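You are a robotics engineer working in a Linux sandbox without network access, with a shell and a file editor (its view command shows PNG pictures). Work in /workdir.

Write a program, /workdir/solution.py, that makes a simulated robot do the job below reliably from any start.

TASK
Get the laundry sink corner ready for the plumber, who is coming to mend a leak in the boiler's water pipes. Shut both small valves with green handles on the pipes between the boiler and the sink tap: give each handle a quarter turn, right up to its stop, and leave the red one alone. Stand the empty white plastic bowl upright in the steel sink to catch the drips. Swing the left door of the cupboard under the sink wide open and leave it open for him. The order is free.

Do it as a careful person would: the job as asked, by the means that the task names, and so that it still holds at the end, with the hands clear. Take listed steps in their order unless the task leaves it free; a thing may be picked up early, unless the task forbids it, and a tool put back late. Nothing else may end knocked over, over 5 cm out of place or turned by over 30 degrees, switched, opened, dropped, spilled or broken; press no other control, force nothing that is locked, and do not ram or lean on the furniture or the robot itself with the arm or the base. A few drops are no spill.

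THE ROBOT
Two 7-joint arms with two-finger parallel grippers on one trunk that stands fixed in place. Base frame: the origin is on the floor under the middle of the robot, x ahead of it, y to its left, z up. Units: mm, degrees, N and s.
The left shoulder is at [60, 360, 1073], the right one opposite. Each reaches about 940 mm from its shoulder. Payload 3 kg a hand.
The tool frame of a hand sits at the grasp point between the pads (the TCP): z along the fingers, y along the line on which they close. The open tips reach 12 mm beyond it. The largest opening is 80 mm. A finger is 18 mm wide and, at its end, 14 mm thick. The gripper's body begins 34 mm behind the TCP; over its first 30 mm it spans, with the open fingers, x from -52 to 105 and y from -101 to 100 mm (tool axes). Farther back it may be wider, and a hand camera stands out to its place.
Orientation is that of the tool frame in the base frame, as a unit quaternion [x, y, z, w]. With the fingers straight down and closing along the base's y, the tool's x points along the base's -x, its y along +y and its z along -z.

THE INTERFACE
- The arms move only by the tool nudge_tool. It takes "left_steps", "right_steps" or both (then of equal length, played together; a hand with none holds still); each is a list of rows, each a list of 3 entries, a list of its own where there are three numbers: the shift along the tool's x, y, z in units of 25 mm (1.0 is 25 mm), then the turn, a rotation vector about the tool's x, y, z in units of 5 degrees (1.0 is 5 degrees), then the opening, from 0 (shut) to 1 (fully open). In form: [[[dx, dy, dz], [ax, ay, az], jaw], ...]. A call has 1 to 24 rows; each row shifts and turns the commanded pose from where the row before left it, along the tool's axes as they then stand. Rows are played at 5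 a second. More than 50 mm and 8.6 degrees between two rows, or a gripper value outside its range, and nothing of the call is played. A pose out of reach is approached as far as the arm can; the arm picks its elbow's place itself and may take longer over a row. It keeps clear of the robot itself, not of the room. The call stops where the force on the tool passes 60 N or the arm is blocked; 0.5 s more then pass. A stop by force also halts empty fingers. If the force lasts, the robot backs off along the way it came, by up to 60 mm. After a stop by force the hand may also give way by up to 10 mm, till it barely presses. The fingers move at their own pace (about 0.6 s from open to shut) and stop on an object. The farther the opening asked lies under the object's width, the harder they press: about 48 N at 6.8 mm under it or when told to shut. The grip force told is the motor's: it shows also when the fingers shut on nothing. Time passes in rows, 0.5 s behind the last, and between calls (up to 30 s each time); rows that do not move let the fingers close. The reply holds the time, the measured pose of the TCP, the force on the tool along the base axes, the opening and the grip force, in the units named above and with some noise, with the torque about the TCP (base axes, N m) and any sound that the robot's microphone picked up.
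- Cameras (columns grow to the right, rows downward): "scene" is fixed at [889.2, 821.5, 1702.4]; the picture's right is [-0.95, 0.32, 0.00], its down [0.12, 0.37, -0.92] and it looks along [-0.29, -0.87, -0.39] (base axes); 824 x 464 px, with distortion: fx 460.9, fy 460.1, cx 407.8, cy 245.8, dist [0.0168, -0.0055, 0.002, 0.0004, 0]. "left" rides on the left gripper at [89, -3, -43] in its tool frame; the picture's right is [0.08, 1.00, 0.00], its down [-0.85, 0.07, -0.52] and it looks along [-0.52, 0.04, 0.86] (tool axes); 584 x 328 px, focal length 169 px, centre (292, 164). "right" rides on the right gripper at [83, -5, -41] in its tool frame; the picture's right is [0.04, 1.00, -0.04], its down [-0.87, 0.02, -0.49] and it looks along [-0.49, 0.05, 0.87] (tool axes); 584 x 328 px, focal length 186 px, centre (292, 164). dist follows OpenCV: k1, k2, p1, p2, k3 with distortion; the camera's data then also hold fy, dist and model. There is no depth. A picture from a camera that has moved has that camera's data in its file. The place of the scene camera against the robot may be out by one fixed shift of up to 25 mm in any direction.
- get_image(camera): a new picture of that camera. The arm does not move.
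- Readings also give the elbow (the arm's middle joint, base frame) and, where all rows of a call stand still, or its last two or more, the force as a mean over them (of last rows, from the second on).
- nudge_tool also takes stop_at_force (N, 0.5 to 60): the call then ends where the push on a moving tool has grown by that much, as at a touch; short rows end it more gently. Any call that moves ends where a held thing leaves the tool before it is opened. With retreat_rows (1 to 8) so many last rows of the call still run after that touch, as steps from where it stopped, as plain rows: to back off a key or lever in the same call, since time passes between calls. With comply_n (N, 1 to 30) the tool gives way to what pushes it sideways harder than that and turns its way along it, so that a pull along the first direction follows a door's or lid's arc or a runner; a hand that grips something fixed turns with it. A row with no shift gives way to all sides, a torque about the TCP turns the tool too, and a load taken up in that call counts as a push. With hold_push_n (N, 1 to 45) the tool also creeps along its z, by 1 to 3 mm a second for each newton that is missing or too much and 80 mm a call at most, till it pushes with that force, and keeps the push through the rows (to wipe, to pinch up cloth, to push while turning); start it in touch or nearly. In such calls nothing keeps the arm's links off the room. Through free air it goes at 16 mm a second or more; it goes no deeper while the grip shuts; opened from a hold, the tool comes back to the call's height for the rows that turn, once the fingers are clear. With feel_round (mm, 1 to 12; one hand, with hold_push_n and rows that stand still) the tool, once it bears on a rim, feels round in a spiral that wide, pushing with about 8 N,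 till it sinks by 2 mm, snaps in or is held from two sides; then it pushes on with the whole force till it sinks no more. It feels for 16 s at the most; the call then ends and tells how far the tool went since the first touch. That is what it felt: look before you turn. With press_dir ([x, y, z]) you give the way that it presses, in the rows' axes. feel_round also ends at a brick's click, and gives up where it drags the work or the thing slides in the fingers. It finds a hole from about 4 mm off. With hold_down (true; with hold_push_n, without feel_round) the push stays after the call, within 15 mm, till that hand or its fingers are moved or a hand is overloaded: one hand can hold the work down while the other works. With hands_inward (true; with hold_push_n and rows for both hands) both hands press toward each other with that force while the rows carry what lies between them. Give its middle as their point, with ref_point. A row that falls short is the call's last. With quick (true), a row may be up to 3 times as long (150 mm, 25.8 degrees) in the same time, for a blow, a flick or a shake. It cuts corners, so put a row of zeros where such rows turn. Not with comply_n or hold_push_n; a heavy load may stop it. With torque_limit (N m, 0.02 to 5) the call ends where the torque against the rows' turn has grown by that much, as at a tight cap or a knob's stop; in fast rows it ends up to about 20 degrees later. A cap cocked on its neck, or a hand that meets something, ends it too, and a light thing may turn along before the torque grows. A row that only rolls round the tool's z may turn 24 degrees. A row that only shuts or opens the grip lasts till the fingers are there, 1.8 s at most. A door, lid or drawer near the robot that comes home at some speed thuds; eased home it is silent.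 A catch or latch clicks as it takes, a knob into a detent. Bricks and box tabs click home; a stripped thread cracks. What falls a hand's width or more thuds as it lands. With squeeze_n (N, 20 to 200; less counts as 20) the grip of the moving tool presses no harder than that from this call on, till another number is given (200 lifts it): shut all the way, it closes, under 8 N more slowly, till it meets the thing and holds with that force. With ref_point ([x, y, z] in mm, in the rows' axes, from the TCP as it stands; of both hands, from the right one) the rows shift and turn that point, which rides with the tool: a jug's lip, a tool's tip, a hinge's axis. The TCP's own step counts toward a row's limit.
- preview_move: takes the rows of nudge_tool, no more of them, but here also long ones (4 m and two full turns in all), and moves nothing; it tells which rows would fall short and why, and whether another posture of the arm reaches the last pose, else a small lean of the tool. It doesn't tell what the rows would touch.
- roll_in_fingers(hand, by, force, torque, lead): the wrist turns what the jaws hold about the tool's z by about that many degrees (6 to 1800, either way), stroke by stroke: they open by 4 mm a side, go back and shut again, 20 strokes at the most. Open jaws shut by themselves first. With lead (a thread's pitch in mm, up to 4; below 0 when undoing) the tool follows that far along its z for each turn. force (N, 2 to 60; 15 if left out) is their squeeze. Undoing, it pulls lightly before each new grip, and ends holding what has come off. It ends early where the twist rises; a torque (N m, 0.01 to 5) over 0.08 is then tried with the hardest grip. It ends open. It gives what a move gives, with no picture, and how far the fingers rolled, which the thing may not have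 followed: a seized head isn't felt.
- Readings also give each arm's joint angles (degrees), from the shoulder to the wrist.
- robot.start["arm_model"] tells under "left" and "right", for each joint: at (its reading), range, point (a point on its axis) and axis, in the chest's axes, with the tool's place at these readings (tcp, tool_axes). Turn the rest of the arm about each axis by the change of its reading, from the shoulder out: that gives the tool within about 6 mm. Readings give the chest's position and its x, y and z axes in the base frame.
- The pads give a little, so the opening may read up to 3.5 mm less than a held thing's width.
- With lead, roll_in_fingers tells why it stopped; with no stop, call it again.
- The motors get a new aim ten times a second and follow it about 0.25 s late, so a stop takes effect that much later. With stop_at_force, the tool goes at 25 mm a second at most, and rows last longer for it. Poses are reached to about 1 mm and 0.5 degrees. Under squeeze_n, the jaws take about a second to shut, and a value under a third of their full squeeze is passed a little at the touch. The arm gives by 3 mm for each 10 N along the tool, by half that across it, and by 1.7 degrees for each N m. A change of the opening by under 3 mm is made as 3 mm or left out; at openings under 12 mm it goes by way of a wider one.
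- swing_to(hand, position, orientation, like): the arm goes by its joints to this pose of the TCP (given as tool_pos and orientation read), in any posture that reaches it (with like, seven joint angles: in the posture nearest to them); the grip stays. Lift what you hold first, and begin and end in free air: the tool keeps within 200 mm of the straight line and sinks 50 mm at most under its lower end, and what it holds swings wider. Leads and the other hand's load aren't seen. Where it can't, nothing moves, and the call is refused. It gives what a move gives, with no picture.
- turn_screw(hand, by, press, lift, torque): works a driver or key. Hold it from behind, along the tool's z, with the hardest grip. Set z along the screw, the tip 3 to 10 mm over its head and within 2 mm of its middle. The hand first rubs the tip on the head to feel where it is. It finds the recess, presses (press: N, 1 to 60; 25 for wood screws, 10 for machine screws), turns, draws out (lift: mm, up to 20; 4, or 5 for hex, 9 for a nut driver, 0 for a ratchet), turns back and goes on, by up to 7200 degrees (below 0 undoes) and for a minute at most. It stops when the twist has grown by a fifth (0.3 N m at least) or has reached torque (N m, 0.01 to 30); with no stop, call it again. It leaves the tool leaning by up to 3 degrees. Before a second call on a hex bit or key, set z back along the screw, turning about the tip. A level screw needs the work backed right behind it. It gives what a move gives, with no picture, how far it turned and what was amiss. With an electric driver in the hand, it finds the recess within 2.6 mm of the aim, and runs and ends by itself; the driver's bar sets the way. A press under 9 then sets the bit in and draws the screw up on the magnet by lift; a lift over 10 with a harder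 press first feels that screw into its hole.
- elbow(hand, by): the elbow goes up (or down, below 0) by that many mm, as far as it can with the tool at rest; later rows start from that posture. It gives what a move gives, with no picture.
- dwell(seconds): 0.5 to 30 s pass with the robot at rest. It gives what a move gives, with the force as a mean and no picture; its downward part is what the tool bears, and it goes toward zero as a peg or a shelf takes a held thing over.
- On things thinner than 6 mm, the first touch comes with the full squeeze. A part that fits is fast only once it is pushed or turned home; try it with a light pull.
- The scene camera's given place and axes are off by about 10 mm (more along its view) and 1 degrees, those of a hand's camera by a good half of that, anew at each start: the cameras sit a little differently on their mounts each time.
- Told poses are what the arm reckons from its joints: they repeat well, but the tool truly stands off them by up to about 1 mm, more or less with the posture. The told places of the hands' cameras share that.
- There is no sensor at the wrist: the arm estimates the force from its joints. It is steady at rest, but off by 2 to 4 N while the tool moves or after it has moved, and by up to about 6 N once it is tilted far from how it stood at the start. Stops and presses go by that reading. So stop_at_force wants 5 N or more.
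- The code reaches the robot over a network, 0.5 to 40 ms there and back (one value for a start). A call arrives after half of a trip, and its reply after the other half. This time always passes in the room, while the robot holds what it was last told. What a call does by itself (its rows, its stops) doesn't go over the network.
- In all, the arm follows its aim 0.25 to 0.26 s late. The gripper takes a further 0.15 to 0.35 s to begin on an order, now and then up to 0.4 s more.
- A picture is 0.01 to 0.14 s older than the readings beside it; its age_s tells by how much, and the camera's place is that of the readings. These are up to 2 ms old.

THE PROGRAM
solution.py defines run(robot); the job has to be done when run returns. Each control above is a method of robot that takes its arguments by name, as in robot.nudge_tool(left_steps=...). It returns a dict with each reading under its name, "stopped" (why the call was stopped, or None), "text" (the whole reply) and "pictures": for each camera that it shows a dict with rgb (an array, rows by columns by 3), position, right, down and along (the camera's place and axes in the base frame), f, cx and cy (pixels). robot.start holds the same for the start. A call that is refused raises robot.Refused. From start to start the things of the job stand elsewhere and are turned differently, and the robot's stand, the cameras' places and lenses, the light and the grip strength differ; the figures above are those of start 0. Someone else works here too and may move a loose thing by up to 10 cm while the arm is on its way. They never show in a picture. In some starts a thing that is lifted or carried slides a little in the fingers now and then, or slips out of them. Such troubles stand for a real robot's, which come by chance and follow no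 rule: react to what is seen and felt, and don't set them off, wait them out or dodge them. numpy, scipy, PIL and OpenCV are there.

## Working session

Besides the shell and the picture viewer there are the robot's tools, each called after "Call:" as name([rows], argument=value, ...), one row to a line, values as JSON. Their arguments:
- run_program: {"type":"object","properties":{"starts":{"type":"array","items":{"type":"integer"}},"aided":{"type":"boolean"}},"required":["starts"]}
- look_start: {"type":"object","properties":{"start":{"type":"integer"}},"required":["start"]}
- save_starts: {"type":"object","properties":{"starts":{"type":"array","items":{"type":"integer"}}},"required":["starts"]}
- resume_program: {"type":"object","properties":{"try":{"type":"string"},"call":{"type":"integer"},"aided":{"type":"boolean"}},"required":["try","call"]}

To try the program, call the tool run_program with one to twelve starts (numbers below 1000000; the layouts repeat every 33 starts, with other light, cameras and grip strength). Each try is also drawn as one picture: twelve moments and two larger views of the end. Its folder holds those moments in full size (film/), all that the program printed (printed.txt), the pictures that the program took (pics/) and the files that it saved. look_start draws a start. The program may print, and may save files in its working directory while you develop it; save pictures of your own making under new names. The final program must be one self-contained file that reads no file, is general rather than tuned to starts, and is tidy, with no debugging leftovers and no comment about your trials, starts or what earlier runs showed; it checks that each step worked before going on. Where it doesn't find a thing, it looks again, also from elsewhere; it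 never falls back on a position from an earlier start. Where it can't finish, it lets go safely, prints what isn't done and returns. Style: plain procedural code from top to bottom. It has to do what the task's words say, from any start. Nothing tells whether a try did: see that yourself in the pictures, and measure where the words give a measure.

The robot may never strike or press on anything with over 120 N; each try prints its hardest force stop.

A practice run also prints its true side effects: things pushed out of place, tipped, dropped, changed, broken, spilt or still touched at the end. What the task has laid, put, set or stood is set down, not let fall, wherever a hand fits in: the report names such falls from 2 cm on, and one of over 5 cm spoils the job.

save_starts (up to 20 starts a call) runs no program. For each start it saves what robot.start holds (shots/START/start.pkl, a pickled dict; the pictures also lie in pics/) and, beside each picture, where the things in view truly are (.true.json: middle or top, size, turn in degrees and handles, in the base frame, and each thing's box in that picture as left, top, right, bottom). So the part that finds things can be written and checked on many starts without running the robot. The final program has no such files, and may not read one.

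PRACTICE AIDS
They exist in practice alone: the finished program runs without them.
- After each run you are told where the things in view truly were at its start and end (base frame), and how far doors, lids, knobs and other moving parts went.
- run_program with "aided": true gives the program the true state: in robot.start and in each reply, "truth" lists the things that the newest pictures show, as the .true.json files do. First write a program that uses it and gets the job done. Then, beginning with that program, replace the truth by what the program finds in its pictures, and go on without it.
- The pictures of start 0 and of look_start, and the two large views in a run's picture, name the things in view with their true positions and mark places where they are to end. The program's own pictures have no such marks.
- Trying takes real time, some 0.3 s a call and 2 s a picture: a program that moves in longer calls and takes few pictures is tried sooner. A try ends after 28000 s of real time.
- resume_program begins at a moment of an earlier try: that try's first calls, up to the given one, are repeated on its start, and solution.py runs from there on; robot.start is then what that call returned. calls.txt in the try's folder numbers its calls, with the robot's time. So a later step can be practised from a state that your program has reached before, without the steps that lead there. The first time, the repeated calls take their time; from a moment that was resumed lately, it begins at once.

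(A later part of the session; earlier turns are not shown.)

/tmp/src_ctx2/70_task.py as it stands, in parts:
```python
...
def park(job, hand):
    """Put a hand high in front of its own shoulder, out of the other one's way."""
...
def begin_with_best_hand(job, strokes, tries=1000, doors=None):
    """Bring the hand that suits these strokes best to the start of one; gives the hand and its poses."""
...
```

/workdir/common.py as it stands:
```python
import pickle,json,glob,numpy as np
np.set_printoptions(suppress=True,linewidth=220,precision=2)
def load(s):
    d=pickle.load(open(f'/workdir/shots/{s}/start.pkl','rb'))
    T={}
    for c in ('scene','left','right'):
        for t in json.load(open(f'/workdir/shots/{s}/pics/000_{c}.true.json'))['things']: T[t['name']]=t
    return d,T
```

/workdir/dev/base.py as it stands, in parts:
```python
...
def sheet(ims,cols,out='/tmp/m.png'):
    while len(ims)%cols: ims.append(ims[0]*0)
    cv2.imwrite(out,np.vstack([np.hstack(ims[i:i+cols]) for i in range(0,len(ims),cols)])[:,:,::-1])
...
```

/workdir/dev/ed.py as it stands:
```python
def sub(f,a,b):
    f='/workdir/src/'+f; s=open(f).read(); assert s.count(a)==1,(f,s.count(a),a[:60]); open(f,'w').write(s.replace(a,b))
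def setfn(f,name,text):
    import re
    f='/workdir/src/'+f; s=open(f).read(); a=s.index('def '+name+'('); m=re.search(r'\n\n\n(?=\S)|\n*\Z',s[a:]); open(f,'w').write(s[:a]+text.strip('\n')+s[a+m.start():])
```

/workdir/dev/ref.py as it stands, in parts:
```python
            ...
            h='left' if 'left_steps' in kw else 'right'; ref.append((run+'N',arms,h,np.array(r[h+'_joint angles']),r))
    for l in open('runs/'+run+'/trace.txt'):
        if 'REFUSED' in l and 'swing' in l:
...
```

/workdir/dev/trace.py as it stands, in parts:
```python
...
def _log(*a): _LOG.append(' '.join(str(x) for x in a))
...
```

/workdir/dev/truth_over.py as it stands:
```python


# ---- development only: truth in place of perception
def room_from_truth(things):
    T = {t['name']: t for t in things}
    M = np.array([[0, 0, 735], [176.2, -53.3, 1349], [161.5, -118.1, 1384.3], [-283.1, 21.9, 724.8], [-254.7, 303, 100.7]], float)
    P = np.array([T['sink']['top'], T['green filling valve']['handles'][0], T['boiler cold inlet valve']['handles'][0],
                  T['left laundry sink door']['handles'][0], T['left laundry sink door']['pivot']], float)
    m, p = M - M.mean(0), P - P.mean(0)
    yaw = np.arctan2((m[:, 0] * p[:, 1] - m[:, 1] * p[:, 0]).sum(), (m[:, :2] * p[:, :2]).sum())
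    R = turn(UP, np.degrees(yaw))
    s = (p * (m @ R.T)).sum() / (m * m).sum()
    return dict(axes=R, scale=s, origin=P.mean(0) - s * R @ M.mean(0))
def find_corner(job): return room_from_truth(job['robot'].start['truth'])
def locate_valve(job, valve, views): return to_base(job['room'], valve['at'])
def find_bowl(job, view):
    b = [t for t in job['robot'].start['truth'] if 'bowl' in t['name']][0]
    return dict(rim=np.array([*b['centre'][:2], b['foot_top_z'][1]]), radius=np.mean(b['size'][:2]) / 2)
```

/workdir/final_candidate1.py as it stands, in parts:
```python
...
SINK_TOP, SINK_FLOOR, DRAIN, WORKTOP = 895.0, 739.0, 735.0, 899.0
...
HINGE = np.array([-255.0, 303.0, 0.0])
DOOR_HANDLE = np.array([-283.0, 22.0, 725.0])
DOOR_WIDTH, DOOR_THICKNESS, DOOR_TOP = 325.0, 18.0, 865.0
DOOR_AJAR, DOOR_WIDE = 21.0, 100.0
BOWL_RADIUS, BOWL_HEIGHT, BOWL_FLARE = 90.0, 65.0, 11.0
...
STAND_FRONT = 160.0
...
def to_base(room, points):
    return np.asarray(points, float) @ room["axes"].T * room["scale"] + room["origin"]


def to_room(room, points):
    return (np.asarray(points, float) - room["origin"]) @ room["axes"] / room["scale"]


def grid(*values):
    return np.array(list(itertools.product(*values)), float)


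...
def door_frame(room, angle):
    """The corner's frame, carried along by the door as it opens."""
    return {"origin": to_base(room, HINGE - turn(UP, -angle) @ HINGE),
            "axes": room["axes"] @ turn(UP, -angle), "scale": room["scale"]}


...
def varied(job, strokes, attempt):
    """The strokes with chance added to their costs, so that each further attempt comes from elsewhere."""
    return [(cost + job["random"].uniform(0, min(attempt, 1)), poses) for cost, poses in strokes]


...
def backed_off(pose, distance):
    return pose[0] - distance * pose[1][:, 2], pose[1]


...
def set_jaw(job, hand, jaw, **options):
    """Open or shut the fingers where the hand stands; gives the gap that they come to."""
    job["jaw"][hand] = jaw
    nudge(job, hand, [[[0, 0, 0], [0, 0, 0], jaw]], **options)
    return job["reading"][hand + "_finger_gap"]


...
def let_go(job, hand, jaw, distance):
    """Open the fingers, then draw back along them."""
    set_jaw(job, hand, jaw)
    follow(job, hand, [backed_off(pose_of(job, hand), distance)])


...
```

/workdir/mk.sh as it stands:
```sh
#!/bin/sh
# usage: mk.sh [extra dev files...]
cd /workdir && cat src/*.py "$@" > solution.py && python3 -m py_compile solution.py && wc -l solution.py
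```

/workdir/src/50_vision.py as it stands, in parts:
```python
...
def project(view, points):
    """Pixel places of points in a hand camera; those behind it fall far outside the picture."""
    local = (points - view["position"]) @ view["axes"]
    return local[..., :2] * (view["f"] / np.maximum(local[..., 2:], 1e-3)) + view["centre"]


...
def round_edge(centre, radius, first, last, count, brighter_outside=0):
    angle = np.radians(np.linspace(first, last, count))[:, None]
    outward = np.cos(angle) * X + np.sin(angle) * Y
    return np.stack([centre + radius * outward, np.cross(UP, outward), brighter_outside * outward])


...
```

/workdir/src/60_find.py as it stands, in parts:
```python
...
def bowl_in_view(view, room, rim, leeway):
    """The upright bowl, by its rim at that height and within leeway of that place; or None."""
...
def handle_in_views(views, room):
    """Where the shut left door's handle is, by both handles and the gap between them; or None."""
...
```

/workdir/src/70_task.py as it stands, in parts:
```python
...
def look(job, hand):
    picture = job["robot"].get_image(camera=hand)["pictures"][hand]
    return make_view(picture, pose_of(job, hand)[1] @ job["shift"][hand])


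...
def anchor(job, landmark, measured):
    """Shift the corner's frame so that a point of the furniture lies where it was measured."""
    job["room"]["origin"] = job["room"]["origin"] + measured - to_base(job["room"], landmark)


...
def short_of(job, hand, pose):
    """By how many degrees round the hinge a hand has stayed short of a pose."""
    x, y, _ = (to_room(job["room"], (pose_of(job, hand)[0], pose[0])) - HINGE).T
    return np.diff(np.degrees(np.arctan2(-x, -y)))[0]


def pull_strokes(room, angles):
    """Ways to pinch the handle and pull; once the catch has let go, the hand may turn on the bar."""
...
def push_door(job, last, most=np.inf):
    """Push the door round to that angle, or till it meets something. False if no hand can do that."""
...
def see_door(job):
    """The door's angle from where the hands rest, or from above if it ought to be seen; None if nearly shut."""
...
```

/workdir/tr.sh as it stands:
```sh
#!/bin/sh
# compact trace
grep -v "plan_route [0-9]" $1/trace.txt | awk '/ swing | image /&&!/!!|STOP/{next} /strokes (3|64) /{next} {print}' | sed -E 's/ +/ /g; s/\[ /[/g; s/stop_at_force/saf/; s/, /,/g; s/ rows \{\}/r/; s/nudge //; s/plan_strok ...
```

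```bash
cd /workdir && cat > /tmp/e.py <<'EOF'
exec(open('dev/ed.py').read())
setfn('70_task.py','pull_door','''
def pull_door(job, attempt):
    """Pull the door off its catch by the handle, till fingers fit in behind its top edge."""
    room, first, views = job["room"], max(0, job["door"] - 2), []
    last = max(DOOR_AJAR, first + 5)
    angles = [first, first, *np.linspace(first + 5, last, 3), last]
    hand, number = begin_with_best_hand(job, varied(job, pull_strokes(room, angles), attempt), 8000, angles)
    if not hand:
        return
    for distance in (25, 0):
        if not first:
            views.append(look(job, hand))
            handle = handle_in_views(views, room)
            if handle is None:
                break
            anchor(job, DOOR_HANDLE, handle)
        _, poses = pull_strokes(room, angles)[number]
        if not follow(job, hand, [backed_off(poses[1], distance)], jaw=0.45, stop_at_force=12):
            break
    else:
        if 5 < set_jaw(job, hand, 0, squeeze_n=20) < 32:
            follow(job, hand, poses[2:-1], mm=6, degrees=2, squeeze_n=200)
        behind = 0 if job["reading"][hand + "_finger_gap"] > 5 else 6  # the handle lies beyond the fingertips
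        job["door"] = max(0, last - short_of(job, hand, poses[-2]) - behind)
    let_go(job, hand, 0.45, 30)
    park(job)
''')
setfn('70_task.py','open_door','''
def open_door(job):
    """True once the door is seen wide open. Where it meets the robot's own stand, it is left just clear of that."""
    park(job)
    for attempt in range(14):
        seen = see_door(job)
        if seen and seen > 85:
            return True
        if (seen and seen > 45 and abs(seen - job["door"]) > 6) or job["door"] > 95:
            job["door"] = seen or DOOR_AJAR
        ajar = job["door"] > DOOR_AJAR - min(2 * attempt, 8)
        if not (ajar and (push_door(job, DOOR_WIDE, most=1.2) or push_door(job, min(job["door"] + 17, DOOR_WIDE)))):
            pull_door(job, attempt)
        free_edge = to_base(door_frame(job["room"], job["door"]), HINGE - DOOR_WIDTH * Y)
        if 60 < job["door"] < 90 and free_edge[0] < STAND_FRONT + 10:
            push_door(job, np.degrees(np.arcsin(np.sin(np.radians(job["door"])) - 1.3 / DOOR_WIDTH)))
            print(f"The robot's own stand keeps the door from opening past {job['door']:.0f} degrees.")
            return (see_door(job) or 0) > 60
    return False
''')
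EOF
python3 /tmp/e.py
cat > dev/inject_door.py <<'EOF'


# ---- development only: end the first pull early on purpose, to try the recovery
_follow = follow; _I = {'done': False}
def follow(job, hand, poses, mm=25, degrees=6, jaw=None, **o):
    if not _I['done'] and mm == 6 and degrees == 2:
        _I['done'] = True; poses = list(poses); mode = int(job['room']['origin'][0]) % 2; _log('INJECT', mode)
        mid = ((poses[1][0] + poses[2][0]) / 2, poses[1][1])
        if mode == 0:
            _follow(job, hand, poses[:2] + [mid], mm, degrees, **o); return False
        _follow(job, hand, poses[:2], mm, degrees, **o); set_jaw(job, hand, 0.45); _follow(job, hand, poses[2:], mm, degrees); set_jaw(job, hand, 0)
        return False
    return _follow(job, hand, poses, mm, degrees, jaw, **o)
EOF
./mk.sh dev/inject_door.py dev/trace.py
```

```text
1076 solution.py
```

Call:
run_program(starts=[660024,3331,3303,3311], aided=true)

```text
start 660024: the program ran to its end; ended at 221 s after 148 calls; force stops 0; side effects: none; picture: runs/028_start660024/film.png
truly, at the start (base frame, mm): green filling valve middle [544.0, -794.0, 1388.0], turned to 90.0 degrees (shut 0.0, open 90.0); boiler cold inlet valve middle [487.0, -829.0, 1425.0], turned to 90.0 degrees (shut 0.0, open 90.0); white plastic bowl middle [863.0, -17.0, 958.0], turned 170.0 degrees; sink top [461.0, -622.0, 756.0], turned 133.0 degrees; left laundry sink door middle [395.0, -337.0, 497.0], turned to 0.0 degrees (shut 0.0, open 105.0)
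truly, at the end (base frame, mm): green filling valve middle [544.0, -794.0, 1388.0], turned to -0.0 degrees (shut 0.0, open 90.0); boiler cold inlet valve middle [487.0, -829.0, 1425.0], turned to -0.0 degrees (shut 0.0, open 90.0); white plastic bowl middle [464.0, -624.0, 795.0], turned 171.0 degrees; sink top [461.0, -622.0, 756.0], turned 133.0 degrees; left laundry sink door middle [411.0, -83.0, 497.0], turned to 99.0 degrees (shut 0.0, open 105.0)
truly, parts that move: green filling valve turns from 0 (shut) to 90 (open) degrees: 90 at the start, -0 to 90 on the way, -0 at the end; boiler cold inlet valve turns from 0 (shut) to 90 (open) degrees: 90 at the start, -0 to 90 on the way, -0 at the end; left laundry sink door turns from 0 (shut) to 105 (open) degrees: 0 at the start, 0 to 99 on the way, 99 at the end; heating flow valve turns from 0 (shut) to 90 (open) degrees: 90 at the start, 90 to 90 on the way, 90 at the end; swan neck spout turns from -40 (shut) to 40 (open) degrees: 0 at the start, 0 to 0 on the way, 0 at the end; wall soap dispenser lid turns from 0 (shut) to 70 (open) degrees: -0 at the start, -0 to -0 on the way, -0 at the end; hot tap turns from 0 (shut) to 80 (open) degrees: 0 at the start, 0 to 0 on the way, 0 at the end; soap dispenser button slides from 0 (shut) to 11 (open) mm: -0 at the start, -0 to -0 on the way, -0 at the end
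98 nudge !!STOP stopped in row 12 (left hand): the held thing left the tool; the commanded pose is now the measured one

start 3331: the program ran to its end; ended at 213 s after 141 calls; force stops 0; side effects: none; picture: runs/028_start3331/film.png
truly, at the start (base frame, mm): green filling valve middle [581.0, -636.0, 1253.0], turned to 90.0 degrees (shut 0.0, open 90.0); boiler cold inlet valve middle [533.0, -673.0, 1286.0], turned to 90.0 degrees (shut 0.0, open 90.0); white plastic bowl middle [723.0, -38.0, 865.0], turned -167.0 degrees; sink top [487.0, -490.0, 682.0], turned 140.0 degrees; left laundry sink door middle [397.0, -242.0, 448.0], turned to 0.0 degrees (shut 0.0, open 105.0); boiler control flap middle [470.0, -551.0, 1689.0], turned to 0.0 degrees (shut 0.0, open 150.0)
truly, at the end (base frame, mm): green filling valve middle [581.0, -636.0, 1253.0], turned to -0.0 degrees (shut 0.0, open 90.0); boiler cold inlet valve middle [533.0, -673.0, 1286.0], turned to -0.0 degrees (shut 0.0, open 90.0); white plastic bowl middle [490.0, -500.0, 717.0], turned -173.0 degrees; sink top [487.0, -490.0, 682.0], turned 140.0 degrees; left laundry sink door middle [385.0, -11.0, 448.0], turned to 100.0 degrees (shut 0.0, open 105.0); boiler control flap middle [470.0, -551.0, 1689.0], turned to 0.0 degrees (shut 0.0, open 150.0); boiler cord middle [356.0, -769.0, 1212.0]; heating flow valve middle [654.0, -673.0, 1307.0], turned to 90.0 degrees (shut 0.0, open 90.0)
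truly, parts that move: green filling valve turns from 0 (shut) to 90 (open) degrees: 90 at the start, -0 to 90 on the way, -0 at the end; boiler cold inlet valve turns from 0 (shut) to 90 (open) degrees: 90 at the start, -0 to 90 on the way, -0 at the end; left laundry sink door turns from 0 (shut) to 105 (open) degrees: 0 at the start, 0 to 100 on the way, 100 at the end; boiler control flap turns from 0 (shut) to 150 (open) degrees: 0 at the start, 0 to 0 on the way, 0 at the end; heating flow valve turns from 0 (shut) to 90 (open) degrees: 90 at the start, 90 to 90 on the way, 90 at the end; swan neck spout turns from -40 (shut) to 40 (open) degrees: 0 at the start, 0 to 0 on the way, 0 at the end; wall soap dispenser lid turns from 0 (shut) to 70 (open) degrees: -0 at the start, -0 to -0 on the way, -0 at the end; hot tap turns from 0 (shut) to 80 (open) degrees: 0 at the start, 0 to 0 on the way, 0 at the end

start 3303: the program ran to its end; ended at 157 s after 102 calls; force stops 0; side effects: none; picture: runs/028_start3303/film.png
truly, at the start (base frame, mm): green filling valve middle [625.0, -739.0, 1394.0], turned to 90.0 degrees (shut 0.0, open 90.0); boiler cold inlet valve middle [573.0, -780.0, 1431.0], turned to 90.0 degrees (shut 0.0, open 90.0); white plastic bowl middle [885.0, 98.0, 960.0], turned -46.0 degrees; sink top [519.0, -577.0, 757.0], turned 140.0 degrees; left laundry sink door middle [416.0, -301.0, 496.0], turned to 0.0 degrees (shut 0.0, open 105.0)
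truly, at the end (base frame, mm): green filling valve middle [625.0, -739.0, 1394.0], turned to -0.0 degrees (shut 0.0, open 90.0); boiler cold inlet valve middle [573.0, -780.0, 1431.0], turned to -0.0 degrees (shut 0.0, open 90.0); white plastic bowl middle [885.0, 98.0, 960.0], turned -46.0 degrees; sink top [519.0, -577.0, 757.0], turned 140.0 degrees; left laundry sink door middle [397.0, -47.0, 496.0], turned to 98.2 degrees (shut 0.0, open 105.0)
truly, parts that move: green filling valve turns from 0 (shut) to 90 (open) degrees: 90 at the start, -0 to 90 on the way, -0 at the end; boiler cold inlet valve turns from 0 (shut) to 90 (open) degrees: 90 at the start, 0 to 90 on the way, -0 at the end; left laundry sink door turns from 0 (shut) to 105 (open) degrees: 0 at the start, 0 to 98.2 on the way, 98.2 at the end; heating flow valve turns from 0 (shut) to 90 (open) degrees: 90 at the start, 90 to 90 on the way, 90 at the end; swan neck spout turns from -40 (shut) to 40 (open) degrees: 0 at the start, 0 to 0 on the way, 0 at the end; wall soap dispenser lid turns from 0 (shut) to 70 (open) degrees: -0 at the start, -0 to -0 on the way, -0 at the end; hot tap turns from 0 (shut) to 80 (open) degrees: 0 at the start, 0 to 0 on the way, 0 at the end; soap dispenser button slides from 0 (shut) to 11 (open) mm: -0 at the start, -0 to -0 on the way, -0 at the end
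Not done: the bowl does not stand in the sink.

start 3311: the program ran to its end; ended at 238 s after 155 calls; force stops 0; side effects: none; picture: runs/028_start3311/film.png
truly, at the start (base frame, mm): green filling valve middle [903.0, -595.0, 1254.0], turned to 90.0 degrees (shut 0.0, open 90.0); boiler cold inlet valve middle [887.0, -653.0, 1287.0], turned to 90.0 degrees (shut 0.0, open 90.0); white plastic bowl middle [577.0, -81.0, 864.0], turned 4.0 degrees; sink top [740.0, -534.0, 681.0], turned 177.0 degrees; left laundry sink door middle [519.0, -389.0, 446.0], turned to 0.0 degrees (shut 0.0, open 105.0)
truly, at the end (base frame, mm): green filling valve middle [903.0, -595.0, 1254.0], turned to -0.0 degrees (shut 0.0, open 90.0); boiler cold inlet valve middle [887.0, -653.0, 1287.0], turned to -0.0 degrees (shut 0.0, open 90.0); white plastic bowl middle [748.0, -533.0, 716.0], turned 0.0 degrees; sink top [740.0, -534.0, 681.0], turned 177.0 degrees; left laundry sink door middle [371.0, -210.0, 446.0], turned to 99.8 degrees (shut 0.0, open 105.0)
truly, parts that move: green filling valve turns from 0 (shut) to 90 (open) degrees: 90 at the start, -0 to 90 on the way, -0 at the end; boiler cold inlet valve turns from 0 (shut) to 90 (open) degrees: 90 at the start, -0 to 90 on the way, -0 at the end; left laundry sink door turns from 0 (shut) to 105 (open) degrees: 0 at the start, 0 to 99.8 on the way, 99.8 at the end; heating flow valve turns from 0 (shut) to 90 (open) degrees: 90 at the start, 90 to 90 on the way, 90 at the end; swan neck spout turns from -40 (shut) to 40 (open) degrees: 0 at the start, 0 to 0 on the way, 0 at the end; wall soap dispenser lid turns from 0 (shut) to 70 (open) degrees: -0 at the start, -0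 to -0 on the way, -0 at the end; hot tap turns from 0 (shut) to 80 (open) degrees: 0 at the start, 0 to 0 on the way, 0 at the end; soap dispenser button slides from 0 (shut) to 10 (open) mm: -0 at the start, -0 to -0 on the way, -0 at the end
```

```bash
cd /workdir && ./tr.sh runs/028_start3303 200 | sed -n '1,200p' | grep -v "^[0-9]* right t [0-9]\.\| t [12][0-9]\." | head -50; sed -n '1,/def handle_in_views/p' src/60_find.py
```

```text
 > sink_in_view sup 0.65 err [-7. -6. 3.]
 > right strokes 12 ways 176 best (0.36,0,cost 0.00,move 98,[-4,-12,-9,112,-97,64,-79])
 > sight_valve turned 0
 > meeting_point err [-2.4 3.3 1.7]
 > sight_valve turned 0
 > meeting_point err [-0.7 2. 0.7]
 > sight_valve turned 90
 > right strokes 12 ways 970 best (0.27,0,cost 0.00,move 115,[18,-37,-44,119,-116,27,-89]) cpu 0.64
 > sight_valve turned 0
 > meeting_point err [0.4 -0.1 -0.2]
 > sight_valve turned 0
 > meeting_point err [1.1 0.3 -0.4]
27 right t 30.5 q [51 -42 -68 104 -122 33 7] F [2 1 -1] Tz 0.26 gap 28.2 1r [-0.0,-0.0,0.0] 
28 right t 31.9 q [36 -48 -52 118 -120 38 7] F [2 0 0] Tz 0.14 gap 28.2 4r [-0.0,-0.0,0.0] 
 > sight_valve turned 90
 > bowl_in_view sup 0.65 err [0.1 -16.1 3.3] r 79.6
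 > right strokes 480 ways 297 best (0.82,311,cost 0.50,move 97,[35,37,-13,78,28,39,54]) cpu 1.08
 > left strokes 480 ways 0 best []
 > bowl_in_view sup 0.77 err [-10.8 -10.9 3.3] r 80.8
54 right t 67.5 q [35 43 -12 73 28 38 55] F [0 0 0] Tz -0.03 gap 48.3 2 rows {saf: 10} [-0.0,-0.0,0.0] 
 > bowl_in_view sup 0.43 err [80. 103.1 3.3] r 80.6
56 right t 68.3 q [35 43 -12 73 28 38 55] F [1 0 0] Tz -0.02 gap 48.3 1r [-0.0,-0.0,0.0] 
57 right t 69.2 q [35 36 -12 79 27 38 55] F [0 0 0] Tz -0.03 gap 48.3 2r [-0.0,-0.0,0.0] 
 > right strokes 480 ways 0 best []
 > left strokes 480 ways 0 best []
 > right strokes 480 ways 0 best []
 > left strokes 480 ways 0 best [] cpu 0.82
 > right strokes 480 ways 0 best []
 > left strokes 480 ways 0 best []
 > right strokes 480 ways 0 best []
 > left strokes 480 ways 0 best [] cpu 0.78
 > right strokes 480 ways 0 best []
 > left strokes 480 ways 0 best []
 > right strokes 480 ways 0 best []
 > left strokes 480 ways 0 best [] cpu 0.83
 > right strokes 480 ways 0 best []
 > left strokes 480 ways 0 best []
 > right strokes 480 ways 0 best []
 > left strokes 480 ways 0 best [] cpu 0.79
 > right strokes 480 ways 0 best []
 > left strokes 480 ways 0 best []
 > right strokes 480 ways 0 best []
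 > left strokes 480 ways 0 best [] cpu 0.84
 > right strokes 480 ways 0 best []
 > left strokes 480 ways 0 best []
 > right strokes 480 ways 0 best []
 > left strokes 480 ways 0 best [] cpu 0.79
 > door_in_views seen None felt 0.0 sup 0.09
 > right strokes 160 ways 406 best (1.33,136,cost 0.94,move 81,[38,32,8,156,-67,75,-24]) cpu 1.04
 > left strokes 160 ways 114 best (1.50,121,cost 0.74,move 161,[82,52,-10,87,151,13,-116]) cpu 0.84


def green_patches(view):
    """The pixels of each patch that has the green of the valve handles, whatever the colour cast or glare."""
    rgb, patches = view["rgb"].astype(np.float32) + 1, []
    sample = rgb[::8, ::8].reshape(-1, 3)
    hsv = cv2.cvtColor(rgb / np.median(sample / sample[:, 1:2], axis=0), cv2.COLOR_RGB2HSV)
    for saturation in (0.35, 0.2):
        mask = cv2.inRange(hsv, (95, saturation, 15), (152, 1, 999))
        count, labels = cv2.connectedComponents(cv2.morphologyEx(mask, cv2.MORPH_OPEN, np.ones((3, 3))))
        pixels, labels = np.argwhere(labels)[:, ::-1], labels[labels > 0]
        patches += [pixels[labels == n] for n in range(1, count)]
    return [patch for patch in patches if len(patch) > 40]


def valve_shape(view, room, valve, centre, turned):
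    """The picture that a valve's wing and stem would give, turned so far from open."""
    axes = axes_from(room["axes"] @ valve["axis"], UP) @ turn(UP, turned) * room["scale"]
    shape, half = np.zeros(view["rgb"].shape[:2], np.uint8), valve["length"] / 2
    for corners in (grid((-half, half), (-3.5, 3.5), (-6, 8)), grid((-4.5, 4.5), (-4.5, 4.5), (8, 23))):
        pixels = np.clip(project(view, centre + corners @ axes.T), -999, 1999)
        cv2.fillConvexPoly(shape, cv2.convexHull(np.int32(16 * pixels)), 1, shift=4)
    return shape


def sight_valve(view, room, valve, centre):
    """Find a valve that is about at centre: the camera's place, the line to it and its turn; or None."""
    patches, best, sighting = green_patches(view), 0.4, None
    pixels_per_mm = view["f"] / np.linalg.norm(centre - view["position"])
    for turned in range(0, 91, 10):
        shape = valve_shape(view, room, valve, centre, turned)
        drawn = np.argwhere(shape)[:, ::-1]
        for patch in patches if len(drawn) else []:
            offset = patch.mean(0) - drawn.mean(0)
            columns, rows = np.clip(np.round(patch - offset).astype(int), 0, np.array(shape.shape[::-1]) - 1).T
            shared = shape[rows, columns].sum()
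            match = shared / (len(patch) + len(drawn) - shared) - (np.linalg.norm(offset) / pixels_per_mm / 60) ** 2
            if match > best:
                best, sighting = match, (view["position"], sight_lines(view, project(view, centre) + offset), turned)
    return sighting


def meeting_point(sightings, expected):
    """The point nearest to these sight lines; along them, the expected place has a say."""
    weights, target = np.eye(3) / 7 ** 2, expected / 7 ** 2
    for position, line, _ in sightings:
        across = (np.eye(3) - np.outer(line, line)) / (np.linalg.norm(expected - position) / 120) ** 2
        weights, target = weights + across, target + across @ position
    return np.linalg.solve(weights, target)


def bowl_in_view(view, room, rim, leeway):
    """The upright bowl, by its rim at that height and within leeway of that place; or None."""
    ring, (x, y, height) = round_edge((0, 0, 0), 1, 0, 352.5, 48), to_room(room, rim)

    def outline_of(tries):
        centres = np.column_stack([tries[:, :2], np.full(len(tries), height)])
        return to_base(room, centres[:, None] + tries[:, 2, None, None] * ring[0]), ring[1] @ room["axes"].T, 0

    span = np.arange(-leeway, leeway + 1, 5)
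    guesses = grid(x + span, y + span, BOWL_RADIUS + np.array((-3, 3)))
    (x, y, radius), support = fit_outline([view], outline_of, guesses, (5, 5, 4), 2.0)
    found = to_base(room, (x, y, height))
    enough = 0.3 if np.linalg.norm(found - rim) < 15 else 0.42
    return {"rim": found, "radius": radius * room["scale"]} if support > enough else None


def handle_in_views(views, room):
```

```bash
cd /workdir && cat src/50_vision.py; cat dev/base.py; ls runs/028_start3303/pics | grep png | tr '\n' ' '
```

```text
# ---------------------------------------------------------------- pictures

def project(view, points):
    """Pixel places of points in a hand camera; those behind it fall far outside the picture."""
    local = (points - view["position"]) @ view["axes"]
    return local[..., :2] * (view["f"] / np.maximum(local[..., 2:], 1e-3)) + view["centre"]


def sight_lines(view, pixels):
    flat = (np.asarray(pixels, float) - view["centre"]) / view["f"]
    return unit(flat @ view["axes"][:, :2].T + view["axes"][:, 2])


def make_view(picture, shift):
    """A picture with its camera, moved by shift, and the field of its edge directions."""
    rgb = np.ascontiguousarray(picture["rgb"], np.uint8)
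    grey = cv2.GaussianBlur(cv2.cvtColor(rgb.astype(np.float32), cv2.COLOR_RGB2GRAY), (0, 0), 0.8)
    gx, gy = cv2.Sobel(grey, -1, 1, 0) / 8, cv2.Sobel(grey, -1, 0, 1) / 8
    size = np.sqrt(gx * gx + gy * gy + 9)
    gx, gy = gx / size, gy / size
    return {"rgb": rgb, "f": float(picture["f"]), "centre": np.array([picture["cx"], picture["cy"]]) - 0.5,
            "position": np.array(picture["position"]) + shift,
            "axes": np.column_stack([picture["right"], picture["down"], picture["along"]]),
            "edges": cv2.merge([gx, gy, gx * gx - gy * gy, 2 * gx * gy])}


def edge_support(view, outline, blur):
    """How well the picture bears out each point of each of many outlines, from about -1 to 1.

    An outline holds points, the direction of the edge at each, and the direction towards its
    brighter side, which is zero where either side may be the brighter one.
    """
    points, along, brighter = outline
    pixels = project(view, points)
    du, dv = np.moveaxis(project(view, points + along) - pixels, -1, 0)
    bu, bv = np.moveaxis(project(view, points + brighter) - pixels, -1, 0)
    length = np.hypot(du, dv) + 1e-9
    nu, nv = dv / length, -du / length
    side = np.sign(bu * nu + bv * nv)
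    field = cv2.GaussianBlur(view["edges"], (0, 0), blur)
    e = cv2.remap(field, np.clip(pixels, -9, 9999).astype(np.float32), None, cv2.INTER_LINEAR)
    signed = side * (e[..., 0] * nu + e[..., 1] * nv)
    unsigned = e[..., 2] * (nu * nu - nv * nv) + e[..., 3] * 2 * nu * nv
    return (signed + unsigned) / (1 + np.abs(side))


def fit_outline(views, outline_of, guesses, step, blur, keep=6, doubt=0):
    """The parameters whose outline fits the views best, and its support, found coarse to fine.

    With doubt, parameters lose support by the square of their distance from zero.
    """
    def support(tries, width):
        outline = outline_of(tries)
        seen = np.mean([edge_support(view, outline, width).mean(1) for view in views], axis=0)
        return seen - doubt * (tries ** 2).sum(1)

    step = np.array(step, float)
    scores, best = support(guesses, blur), []
    for _ in range(keep):
        best.append(guesses[np.argmax(scores)])
        scores[(np.abs(guesses - best[-1]) <= 1.01 * step).all(1)] = -1
    best, around = np.array(best), grid(*[(0, -1, 1)] * len(step))
    for shrink in (0.6, 0.5, 0.4, 0.3, 0.25, 0.2, 0.15, 0.1, 0.1, 0.06, 0.06):
        tries = best[:, None] + around * step * shrink
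        scores = support(tries.reshape(-1, len(step)), max(0.7, blur * shrink)).reshape(keep, -1)
        best = tries[np.arange(keep), scores.argmax(1)]
    return best[scores.max(1).argmax()], scores.max()


def straight_edge(start, end, count, brighter=(0, 0, 0)):
    points = np.linspace(start, end, count)
    return np.stack(np.broadcast_arrays(points, unit(np.subtract(end, start)), brighter))


def round_edge(centre, radius, first, last, count, brighter_outside=0):
    angle = np.radians(np.linspace(first, last, count))[:, None]
    outward = np.cos(angle) * X + np.sin(angle) * Y
    return np.stack([centre + radius * outward, np.cross(UP, outward), brighter_outside * outward])


def camera_shift(job, hand):
    """How far a hand's camera sits off its told place (tool axes), from its view of the pads."""
    (position, axes), reading = pose_of(job, hand), job["reading"]
    inner = reading[hand + "_finger_gap"] / 2
    outer, edges = inner + 9, []
    for side in (-1, 1):
        edges += [straight_edge((9, side * outer, -3), (9, side * outer, 9), 6, side * Y),
                  straight_edge((9, side * (inner + 1), 11), (9, side * (outer - 1), 11), 4, UP),
                  straight_edge((7, side * outer, -5), (-7, side * outer, -5), 6, -UP)]
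    points, along, brighter = np.concatenate(edges, axis=1) @ axes.T
    span = np.arange(-15, 16, 2.5)
    shift, _ = fit_outline([make_view(reading["pictures"][hand], 0)],
                           lambda tries: (position + points - (tries @ axes.T)[:, None], along, brighter),
                           grid(span, span, span), (2.5, 2.5, 2.5), 2.0, keep=3)
    return shift


def sink_edges():
    top = SINK_TOP
    edges = [straight_edge((-275, -340, top), (-275, 290, top), 7),
             straight_edge((-205, -330, top), (-205, 270, top), 10, -X),
             straight_edge((218, -290, top), (218, 260, top), 6),
             straight_edge((-250, -362, top), (80, -364, top), 6, Y),
             straight_edge((-250, 312, top), (250, 312, top), 8),
             round_edge((0, 0, DRAIN), 48, 0, 315, 8)]
    for side in (-1, 1):
        edges += [straight_edge((side * 168, -140, top), (side * 168, 140, top), 5),
                  straight_edge((-70, side * 243, top), (70, side * 243, top), 4, side * Y)]
    for quarter, (x, y) in enumerate(((1, 1), (-1, 1), (-1, -1), (1, -1))):
        edges.append(round_edge((90 * x, 165 * y, top), 75, 90 * quarter + 15, 90 * quarter + 75, 3, 1))
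    return np.concatenate(edges, axis=1)


def wall_directions(view):
    """The likeliest turns of the room, from the level edges that the picture shows."""
    gx, gy = view["edges"][..., 0], view["edges"][..., 1]
    even = cv2.GaussianBlur(view["edges"][..., 2:].copy(), (0, 0), 2.0)
    rows, columns = np.nonzero((np.linalg.norm(even, axis=2) > 0.3) & (np.hypot(gx, gy) > 0.6))
    across = 0.5 * np.arctan2(even[rows, columns, 1], even[rows, columns, 0])
    pixels = np.column_stack([columns, rows])
    onward = pixels + np.column_stack([-np.sin(across), np.cos(across)])
    normals = np.cross(sight_lines(view, pixels), sight_lines(view, onward))
    votes = np.bincount(np.round(np.degrees(np.arctan2(normals[:, 1], normals[:, 0]))).astype(int) % 90,
                        minlength=90)
    votes = 2 * votes + np.roll(votes, 1) + np.roll(votes, -1)
    peaks = votes * (votes >= np.max([np.roll(votes, k) for k in range(-3, 4)], axis=0))
    return (np.argsort(-peaks)[:2] + 67) % 90 - 67


def sink_in_view(view):
    """The corner's frame by one picture, and how well the picture supports it."""
    edges = sink_edges()

    def outline_of(tries):
        turns = Rotation.from_rotvec(np.radians(tries[:, 2:3]) * UP).as_matrix()
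        points, along, brighter = edges[:, None] @ turns.transpose(0, 2, 1)
        return points * tries[:, 3, None, None] + origin_of(tries)[:, None], along, brighter

    def origin_of(tries):
        height = view["position"][2] - SINK_TOP * tries[:, 3:]
        return np.pad(view["position"][:2] + tries[:, :2] * height, ((0, 0), (0, 1)))

    guesses = grid(np.arange(0, 1.3, 0.035), np.arange(-1.1, 0.8, 0.035), wall_directions(view),
                   np.arange(0.9, 1.11, 0.04))
    origins = origin_of(guesses)
    in_reach = (np.linalg.norm(origins, axis=1) > 600) & (np.linalg.norm(origins, axis=1) < 1050)
    guesses = guesses[in_reach & (origins[:, 0] > 350) & (origins[:, 1] < 50)]
    best, support = fit_outline([view], outline_of, guesses, (0.035, 0.035, 2.5, 0.04), 2.5)
    return {"origin": origin_of(best[None])[0], "axes": turn(UP, best[2]), "scale": best[3]}, support
import os; os.environ['OPENBLAS_NUM_THREADS']='1'
import sys,glob,time,pickle; sys.path[:0]=['/workdir']
from common import load
src=''.join(open(f).read() for f in sorted(glob.glob('/workdir/src/*.py')))+open('/workdir/dev/truth_over.py').read().split('def find_corner')[0]+open('/workdir/dev/diag.py').read()
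open('/tmp/allb.py','w').write(src); exec(compile(src,'/tmp/allb.py','exec'))
cv2.setNumThreads(1)
def mkjob(n, parked=True):
    d,T=load(n); r=dict(d)
    if parked: r['left_joint angles']=[11,-44,0,111,0,113,11]; r['right_joint angles']=[-11,-44,0,111,0,113,-11]
    return dict(reading=r,arms={h:make_arm(d,h) for h in HANDS},random=np.random.default_rng(0),room=room_from_truth(T.values()),bowl=None,door=0.0,T=T)
import json,re
def run_views(run):
    n=int(run.split('start')[-1]); job=mkjob(n%33,False); V=[]
    if os.path.exists(f'/workdir/shots/{n}'): job=mkjob(n,False); sh={h:camera_shift(job,h)[0] for h in HANDS}
    else: sh={h:np.array(v) for h,v in json.load(open(run+'/shift.txt')).items()}
    for f in sorted(glob.glob(run+'/pics/*.png')):
        k,h=os.path.basename(f)[:-4].split('_')
        if h=='scene': continue
        c=json.load(open(f[:-3]+'json')); c['rgb']=cv2.imread(f)[:,:,::-1]; A=np.column_stack([c['right'],c['down'],c['along']])
        if k=='000': sh[h]=A.T@pose_of(job,h)[1]@sh[h]; continue
        v=make_view(c,A@sh[h]); v['name']=f; v['hand']=h; V.append(v)
    return job,V
def sheet(ims,cols,out='/tmp/m.png'):
    while len(ims)%cols: ims.append(ims[0]*0)
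    cv2.imwrite(out,np.vstack([np.hstack(ims[i:i+cols]) for i in range(0,len(ims),cols)])[:,:,::-1])
def rec(run):
    st,R=json.load(open('/workdir/runs/'+run+'/rec.txt')); return st,{n:(name,kw,r) for n,name,kw,r in R}
def views(run):
    st,R=rec(run); sh=json.load(open('/workdir/runs/'+run+'/shift.txt')); rooms=json.load(open('/workdir/runs/'+run+'/rooms.txt'))
    F=[f for f in sorted(glob.glob('/workdir/runs/'+run+'/pics/*.png')) if '/000_' not in f]; V={}; last=st; T={t['name']:t for t in st.get('truth',[])}
    for n,(name,kw,r) in R.items():
        T={**T,**{t['name']:t for t in r.get('truth',[])}}
        if name!='get_image': last=r; continue
        if len(V)>=len(F): break
        f=F[len(V)]; h=kw['camera']; c=json.load(open(f[:-3]+'json')); c['rgb']=cv2.imread(f)[:,:,::-1]; pose=pose_of({'reading':last},h)
        v=make_view(c,pose[1]@sh[h]); rm=rooms[len(V)]; v.update(name=f,hand=h,T=T,pose=pose,room=rm and {k:np.array(x) for k,x in rm.items()},true=room_from_truth(st['truth']) if 'truth' in st else None); V[n]=v
    return V
def near(job,h,q,door=0,k=3):
    arm=job['arms'][h]; cc,r=arm_balls(arm,np.array(q,float),NOTHING); mid,ax,hf,ro=obstacles(job,h,door,None)
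    G=np.linalg.norm(np.maximum(np.abs(np.einsum('bta,tak->btk',cc[0][:,None]-mid,ax))-hf,0),axis=2)-ro-r[:,None]; G[:FIXED_BALLS]=999
    return [(int(t),int(G[:,t].argmin()),round(G[:,t].min())) for t in np.argsort(G.min(0))[:k]]
def recjob(st,r): return dict(reading=r,arms={h:make_arm(st,h) for h in HANDS},room=room_from_truth(st['truth']),bowl=None,door=0,random=np.random.default_rng(0))
000_left.png 000_right.png 000_scene.png 001_right.png 003_right.png 005_right.png 015_right.png 022_right.png 024_right.png 034_right.png 050_right.png 064_right.png 066_right.png 074_right.png 076_left.png 083_right.png 086_right.png 102_right.png 103_left.png 123_right.png 124_left.png 
```

```bash
cd /workdir && cat > /tmp/v.py <<'EOF'
exec(open('/workdir/dev/base.py').read())
V=views('028_start3303'); ims=[]
for n,v in V.items():
    if os.path.basename(v['name'])[:3] not in ('050','064','066'): continue
    T=v['T']['white plastic bowl']; rim=np.array([*T['centre'][:2],T['foot_top_z'][1]]); print(n,T, v['room']['scale'])
    b=bowl_in_view(v,v['room'],rim+(0,0,3.3),120)
    im=cv2.resize(v['rgb'],None,fx=1.5,fy=1.5)
    for c,r,col in ((rim,T['size'][0]/2,(0,255,0)),(b['rim'],b['radius'],(255,0,0))):
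        for p in project(v,round_edge(c,r,0,352.5,48)[0]): cv2.circle(im,tuple(np.int32(np.clip((p+.5)*1.5,-99,2999))),1,col,-1)
    ims.append(im)
sheet(ims,2)
EOF
python3 /tmp/v.py
```

```text
42 {'name': 'white plastic bowl', 'centre': [885.0, 98.0, 960.0], 'size': [183.0, 179.0, 66.0], 'yaw': -46.0, 'tilt': 0, 'foot_top_z': [927.0, 993.0]} 1.034
53 {'name': 'white plastic bowl', 'centre': [885.0, 98.0, 960.0], 'size': [183.0, 179.0, 66.0], 'yaw': -46.0, 'tilt': 0, 'foot_top_z': [927.0, 993.0]} 1.034
55 {'name': 'white plastic bowl', 'centre': [885.0, 98.0, 960.0], 'size': [183.0, 179.0, 66.0], 'yaw': -46.0, 'tilt': 0, 'foot_top_z': [927.0, 993.0]} 1.034
```

View /tmp/m.png

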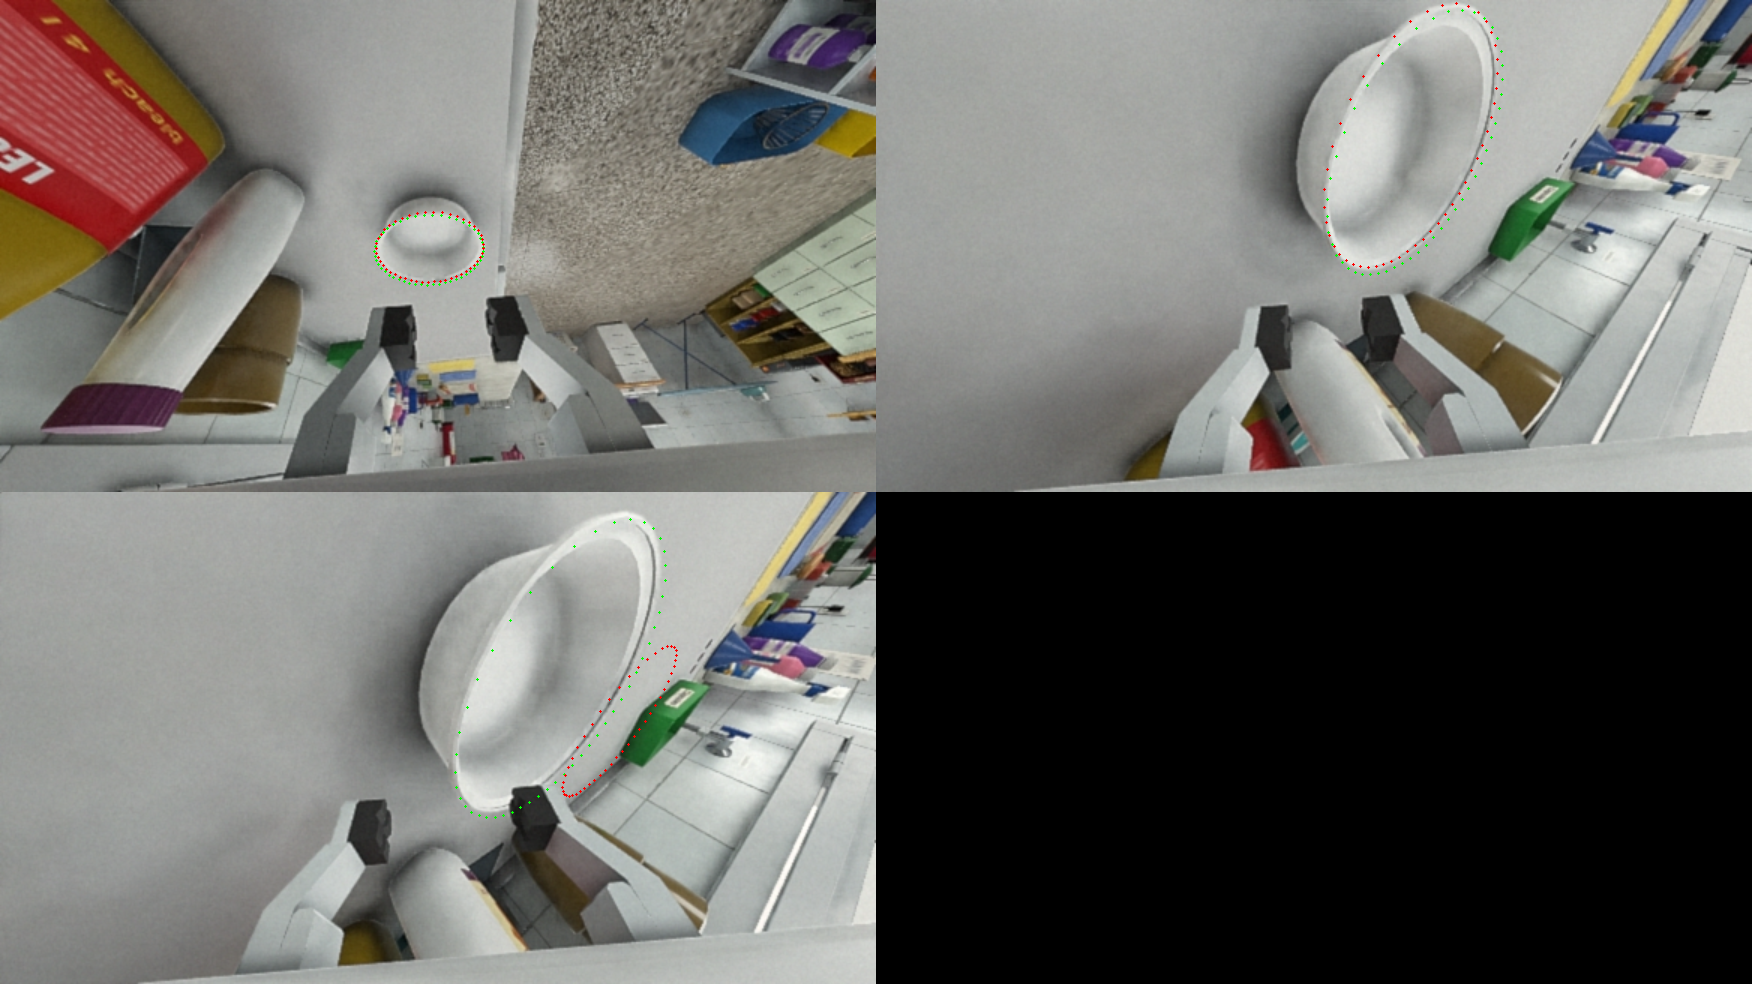

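```bash
cd /workdir && cp src/60_find.py /tmp/60_old.py && cat > /tmp/e.py <<'EOF'
exec(open('dev/ed.py').read())
setfn('60_find.py','bowl_in_view','''
def bowl_in_view(view, room, rim, leeway):
    """The upright bowl, by its rim at that height; or None. Away from that place it takes more support."""
    ring, (x, y, height), found = round_edge((0, 0, 0), 1, 0, 352.5, 48), to_room(room, rim), [(0, None)]

    def outline_of(tries):
        centres = np.column_stack([tries[:, :2], np.full(len(tries), height)])
        return to_base(room, centres[:, None] + tries[:, 2, None, None] * ring[0]), ring[1] @ room["axes"].T, 0

    for reach, step in ((15, 2.5), (leeway, 5)):
        span = np.arange(-reach, reach + 1, step)
        guesses = grid(x + span, y + span, BOWL_RADIUS + np.arange(-12, 6, step))
        best, support = fit_outline([view], outline_of, guesses, (step, step, step), 2.0)
        bowl = {"rim": to_base(room, (*best[:2], height)), "radius": best[2] * room["scale"]}
        found.append((support - (0.3 if np.linalg.norm(bowl["rim"] - rim) < 15 else 0.42), bowl))
    return max(found, key=lambda pair: pair[0])[1]
''')
EOF
python3 /tmp/e.py; cat > dev/bowl_eval.py <<'EOF'
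exec(open('/workdir/dev/base.py').read())
from multiprocessing import Pool
new=bowl_in_view; s=open('/tmp/60_old.py').read(); exec(s[s.index('def bowl_in_view'):s.index('def handle_in_views')]); old=bowl_in_view
_f=fit_outline; S=[]
def fit_outline(*a,**k):
    o=_f(*a,**k); S.append(o[1]); return o
def one(run):
    try: V=views(run)
    except Exception as e: return []
    L=open('/workdir/runs/'+run+'/trace.txt').read().split('\n'); prev=None; placed=False; out=[]
    for i,l in enumerate(L):
        if "'stop_at_force': 6" in l: placed=True
        if '> bowl_in_view' in l:
            n=int([x for x in L[:i] if ' image ' in x][-1].split()[0])
            if n not in V: break
            v=V[n]; room=v['room']
            if placed: rim,lee=to_base(room,(0,0,SINK_FLOOR+BOWL_HEIGHT)),70
            elif prev is None: rim,lee=to_base(room,(-170,560,WORKTOP+BOWL_HEIGHT)),200
            else: rim,lee=prev['rim'],120
            placed=False; S.clear(); a=old(v,room,rim,lee); t=time.process_time(); b=new(v,room,rim,lee); t=time.process_time()-t; prev=b
            out.append((run,n,lee,list(np.round(S,2)),a and round(a['radius']/room['scale']),b and round(b['radius']/room['scale']),a and b and round(np.linalg.norm(a['rim']-b['rim']),1),b and round(np.linalg.norm(rim-b['rim']),1),round(t,2),a,b))
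    return out
R=sorted(os.path.basename(r) for r in glob.glob('/workdir/runs/0[12]*') if os.path.exists(r+'/rooms.txt'))
O=sum(Pool(4).map(one,R),[]); pickle.dump(O,open('/tmp/O.pkl','wb'))
print(len(O),'max cpu',max(o[8] for o in O))
for lee in (200,120,70):
    x=[max(o[3][1:]) for o in O if o[2]==lee and o[5]]; print(lee,len(x),np.percentile(x,[0,5,25,50]).round(2),'radius',np.percentile([o[5] for o in O if o[2]==lee and o[5]],[0,5,50,95,100]))
for o in O:
    if o[6] is None or o[6]>3 or abs(o[4]-o[5])>3: print(o[0],*o[1:3],*[float(x) for x in o[3]],*o[4:8])
EOF
python3 dev/bowl_eval.py
```

```text
270 max cpu 0.37
200 61 [0.48 0.53 0.69 0.76] radius [64. 66. 89. 94. 95.]
120 140 [0.46 0.61 0.71 0.76] radius [74.   82.95 89.   96.   98.  ]
70 58 [0.44 0.58 0.66 0.7 ] radius [ 80.  81.  88.  96. 102.]
016_start31 102 200 0.56 0.24 0.66 85 68 17.1 54.2
017_start2 73 70 0.32 0.17 0.32 None None None None
020_start1010 48 200 0.52 0.34 0.79 76 66 10.8 65.2
021_start12 58 120 0.23 0.1 0.23 None None None None
021_start12 67 200 0.27 0.15 0.27 None None None None
021_start12 73 200 0.12 0.0 0.12 None None None None
021_start12 81 200 0.0 0.0 0.0 None None None None
021_start12 83 200 0.0 0.0 0.0 None None None None
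021_start12 91 70 0.7 0.72 0.72 90 88 6.2 4.7
021_start8 43 200 0.68 0.47 0.69 90 66 25.6 36.7
021_start8 65 120 0.0 0.0 0.0 None None None None
021_start8 73 200 0.0 0.0 0.0 None None None None
021_start8 75 200 0.0 0.0 0.0 None None None None
024_start215 42 200 0.65 0.17 0.67 86 69 40.7 111.7
025_start3300 42 200 0.73 0.48 0.73 86 64 37.8 24.6
025_start3302 58 70 0.22 0.15 0.27 None None None None
025_start3303 43 200 0.69 0.15 0.7 85 65 45.6 128.0
025_start3303 95 120 0.0 0.0 0.0 None None None None
025_start3320 50 200 0.7 0.23 0.75 82 66 25.9 73.7
025_start3320 70 70 0.62 0.63 0.63 84 80 4.8 8.9
028_start3303 42 200 0.65 0.15 0.68 80 65 39.6 128.3
028_start3303 55 120 0.43 0.72 0.71 81 76 151.0 5.4
028_start3331 41 200 0.74 0.34 0.8 91 67 13.2 49.4
028_start660024 53 120 0.53 0.2 0.53 84 74 9.1 64.5
```

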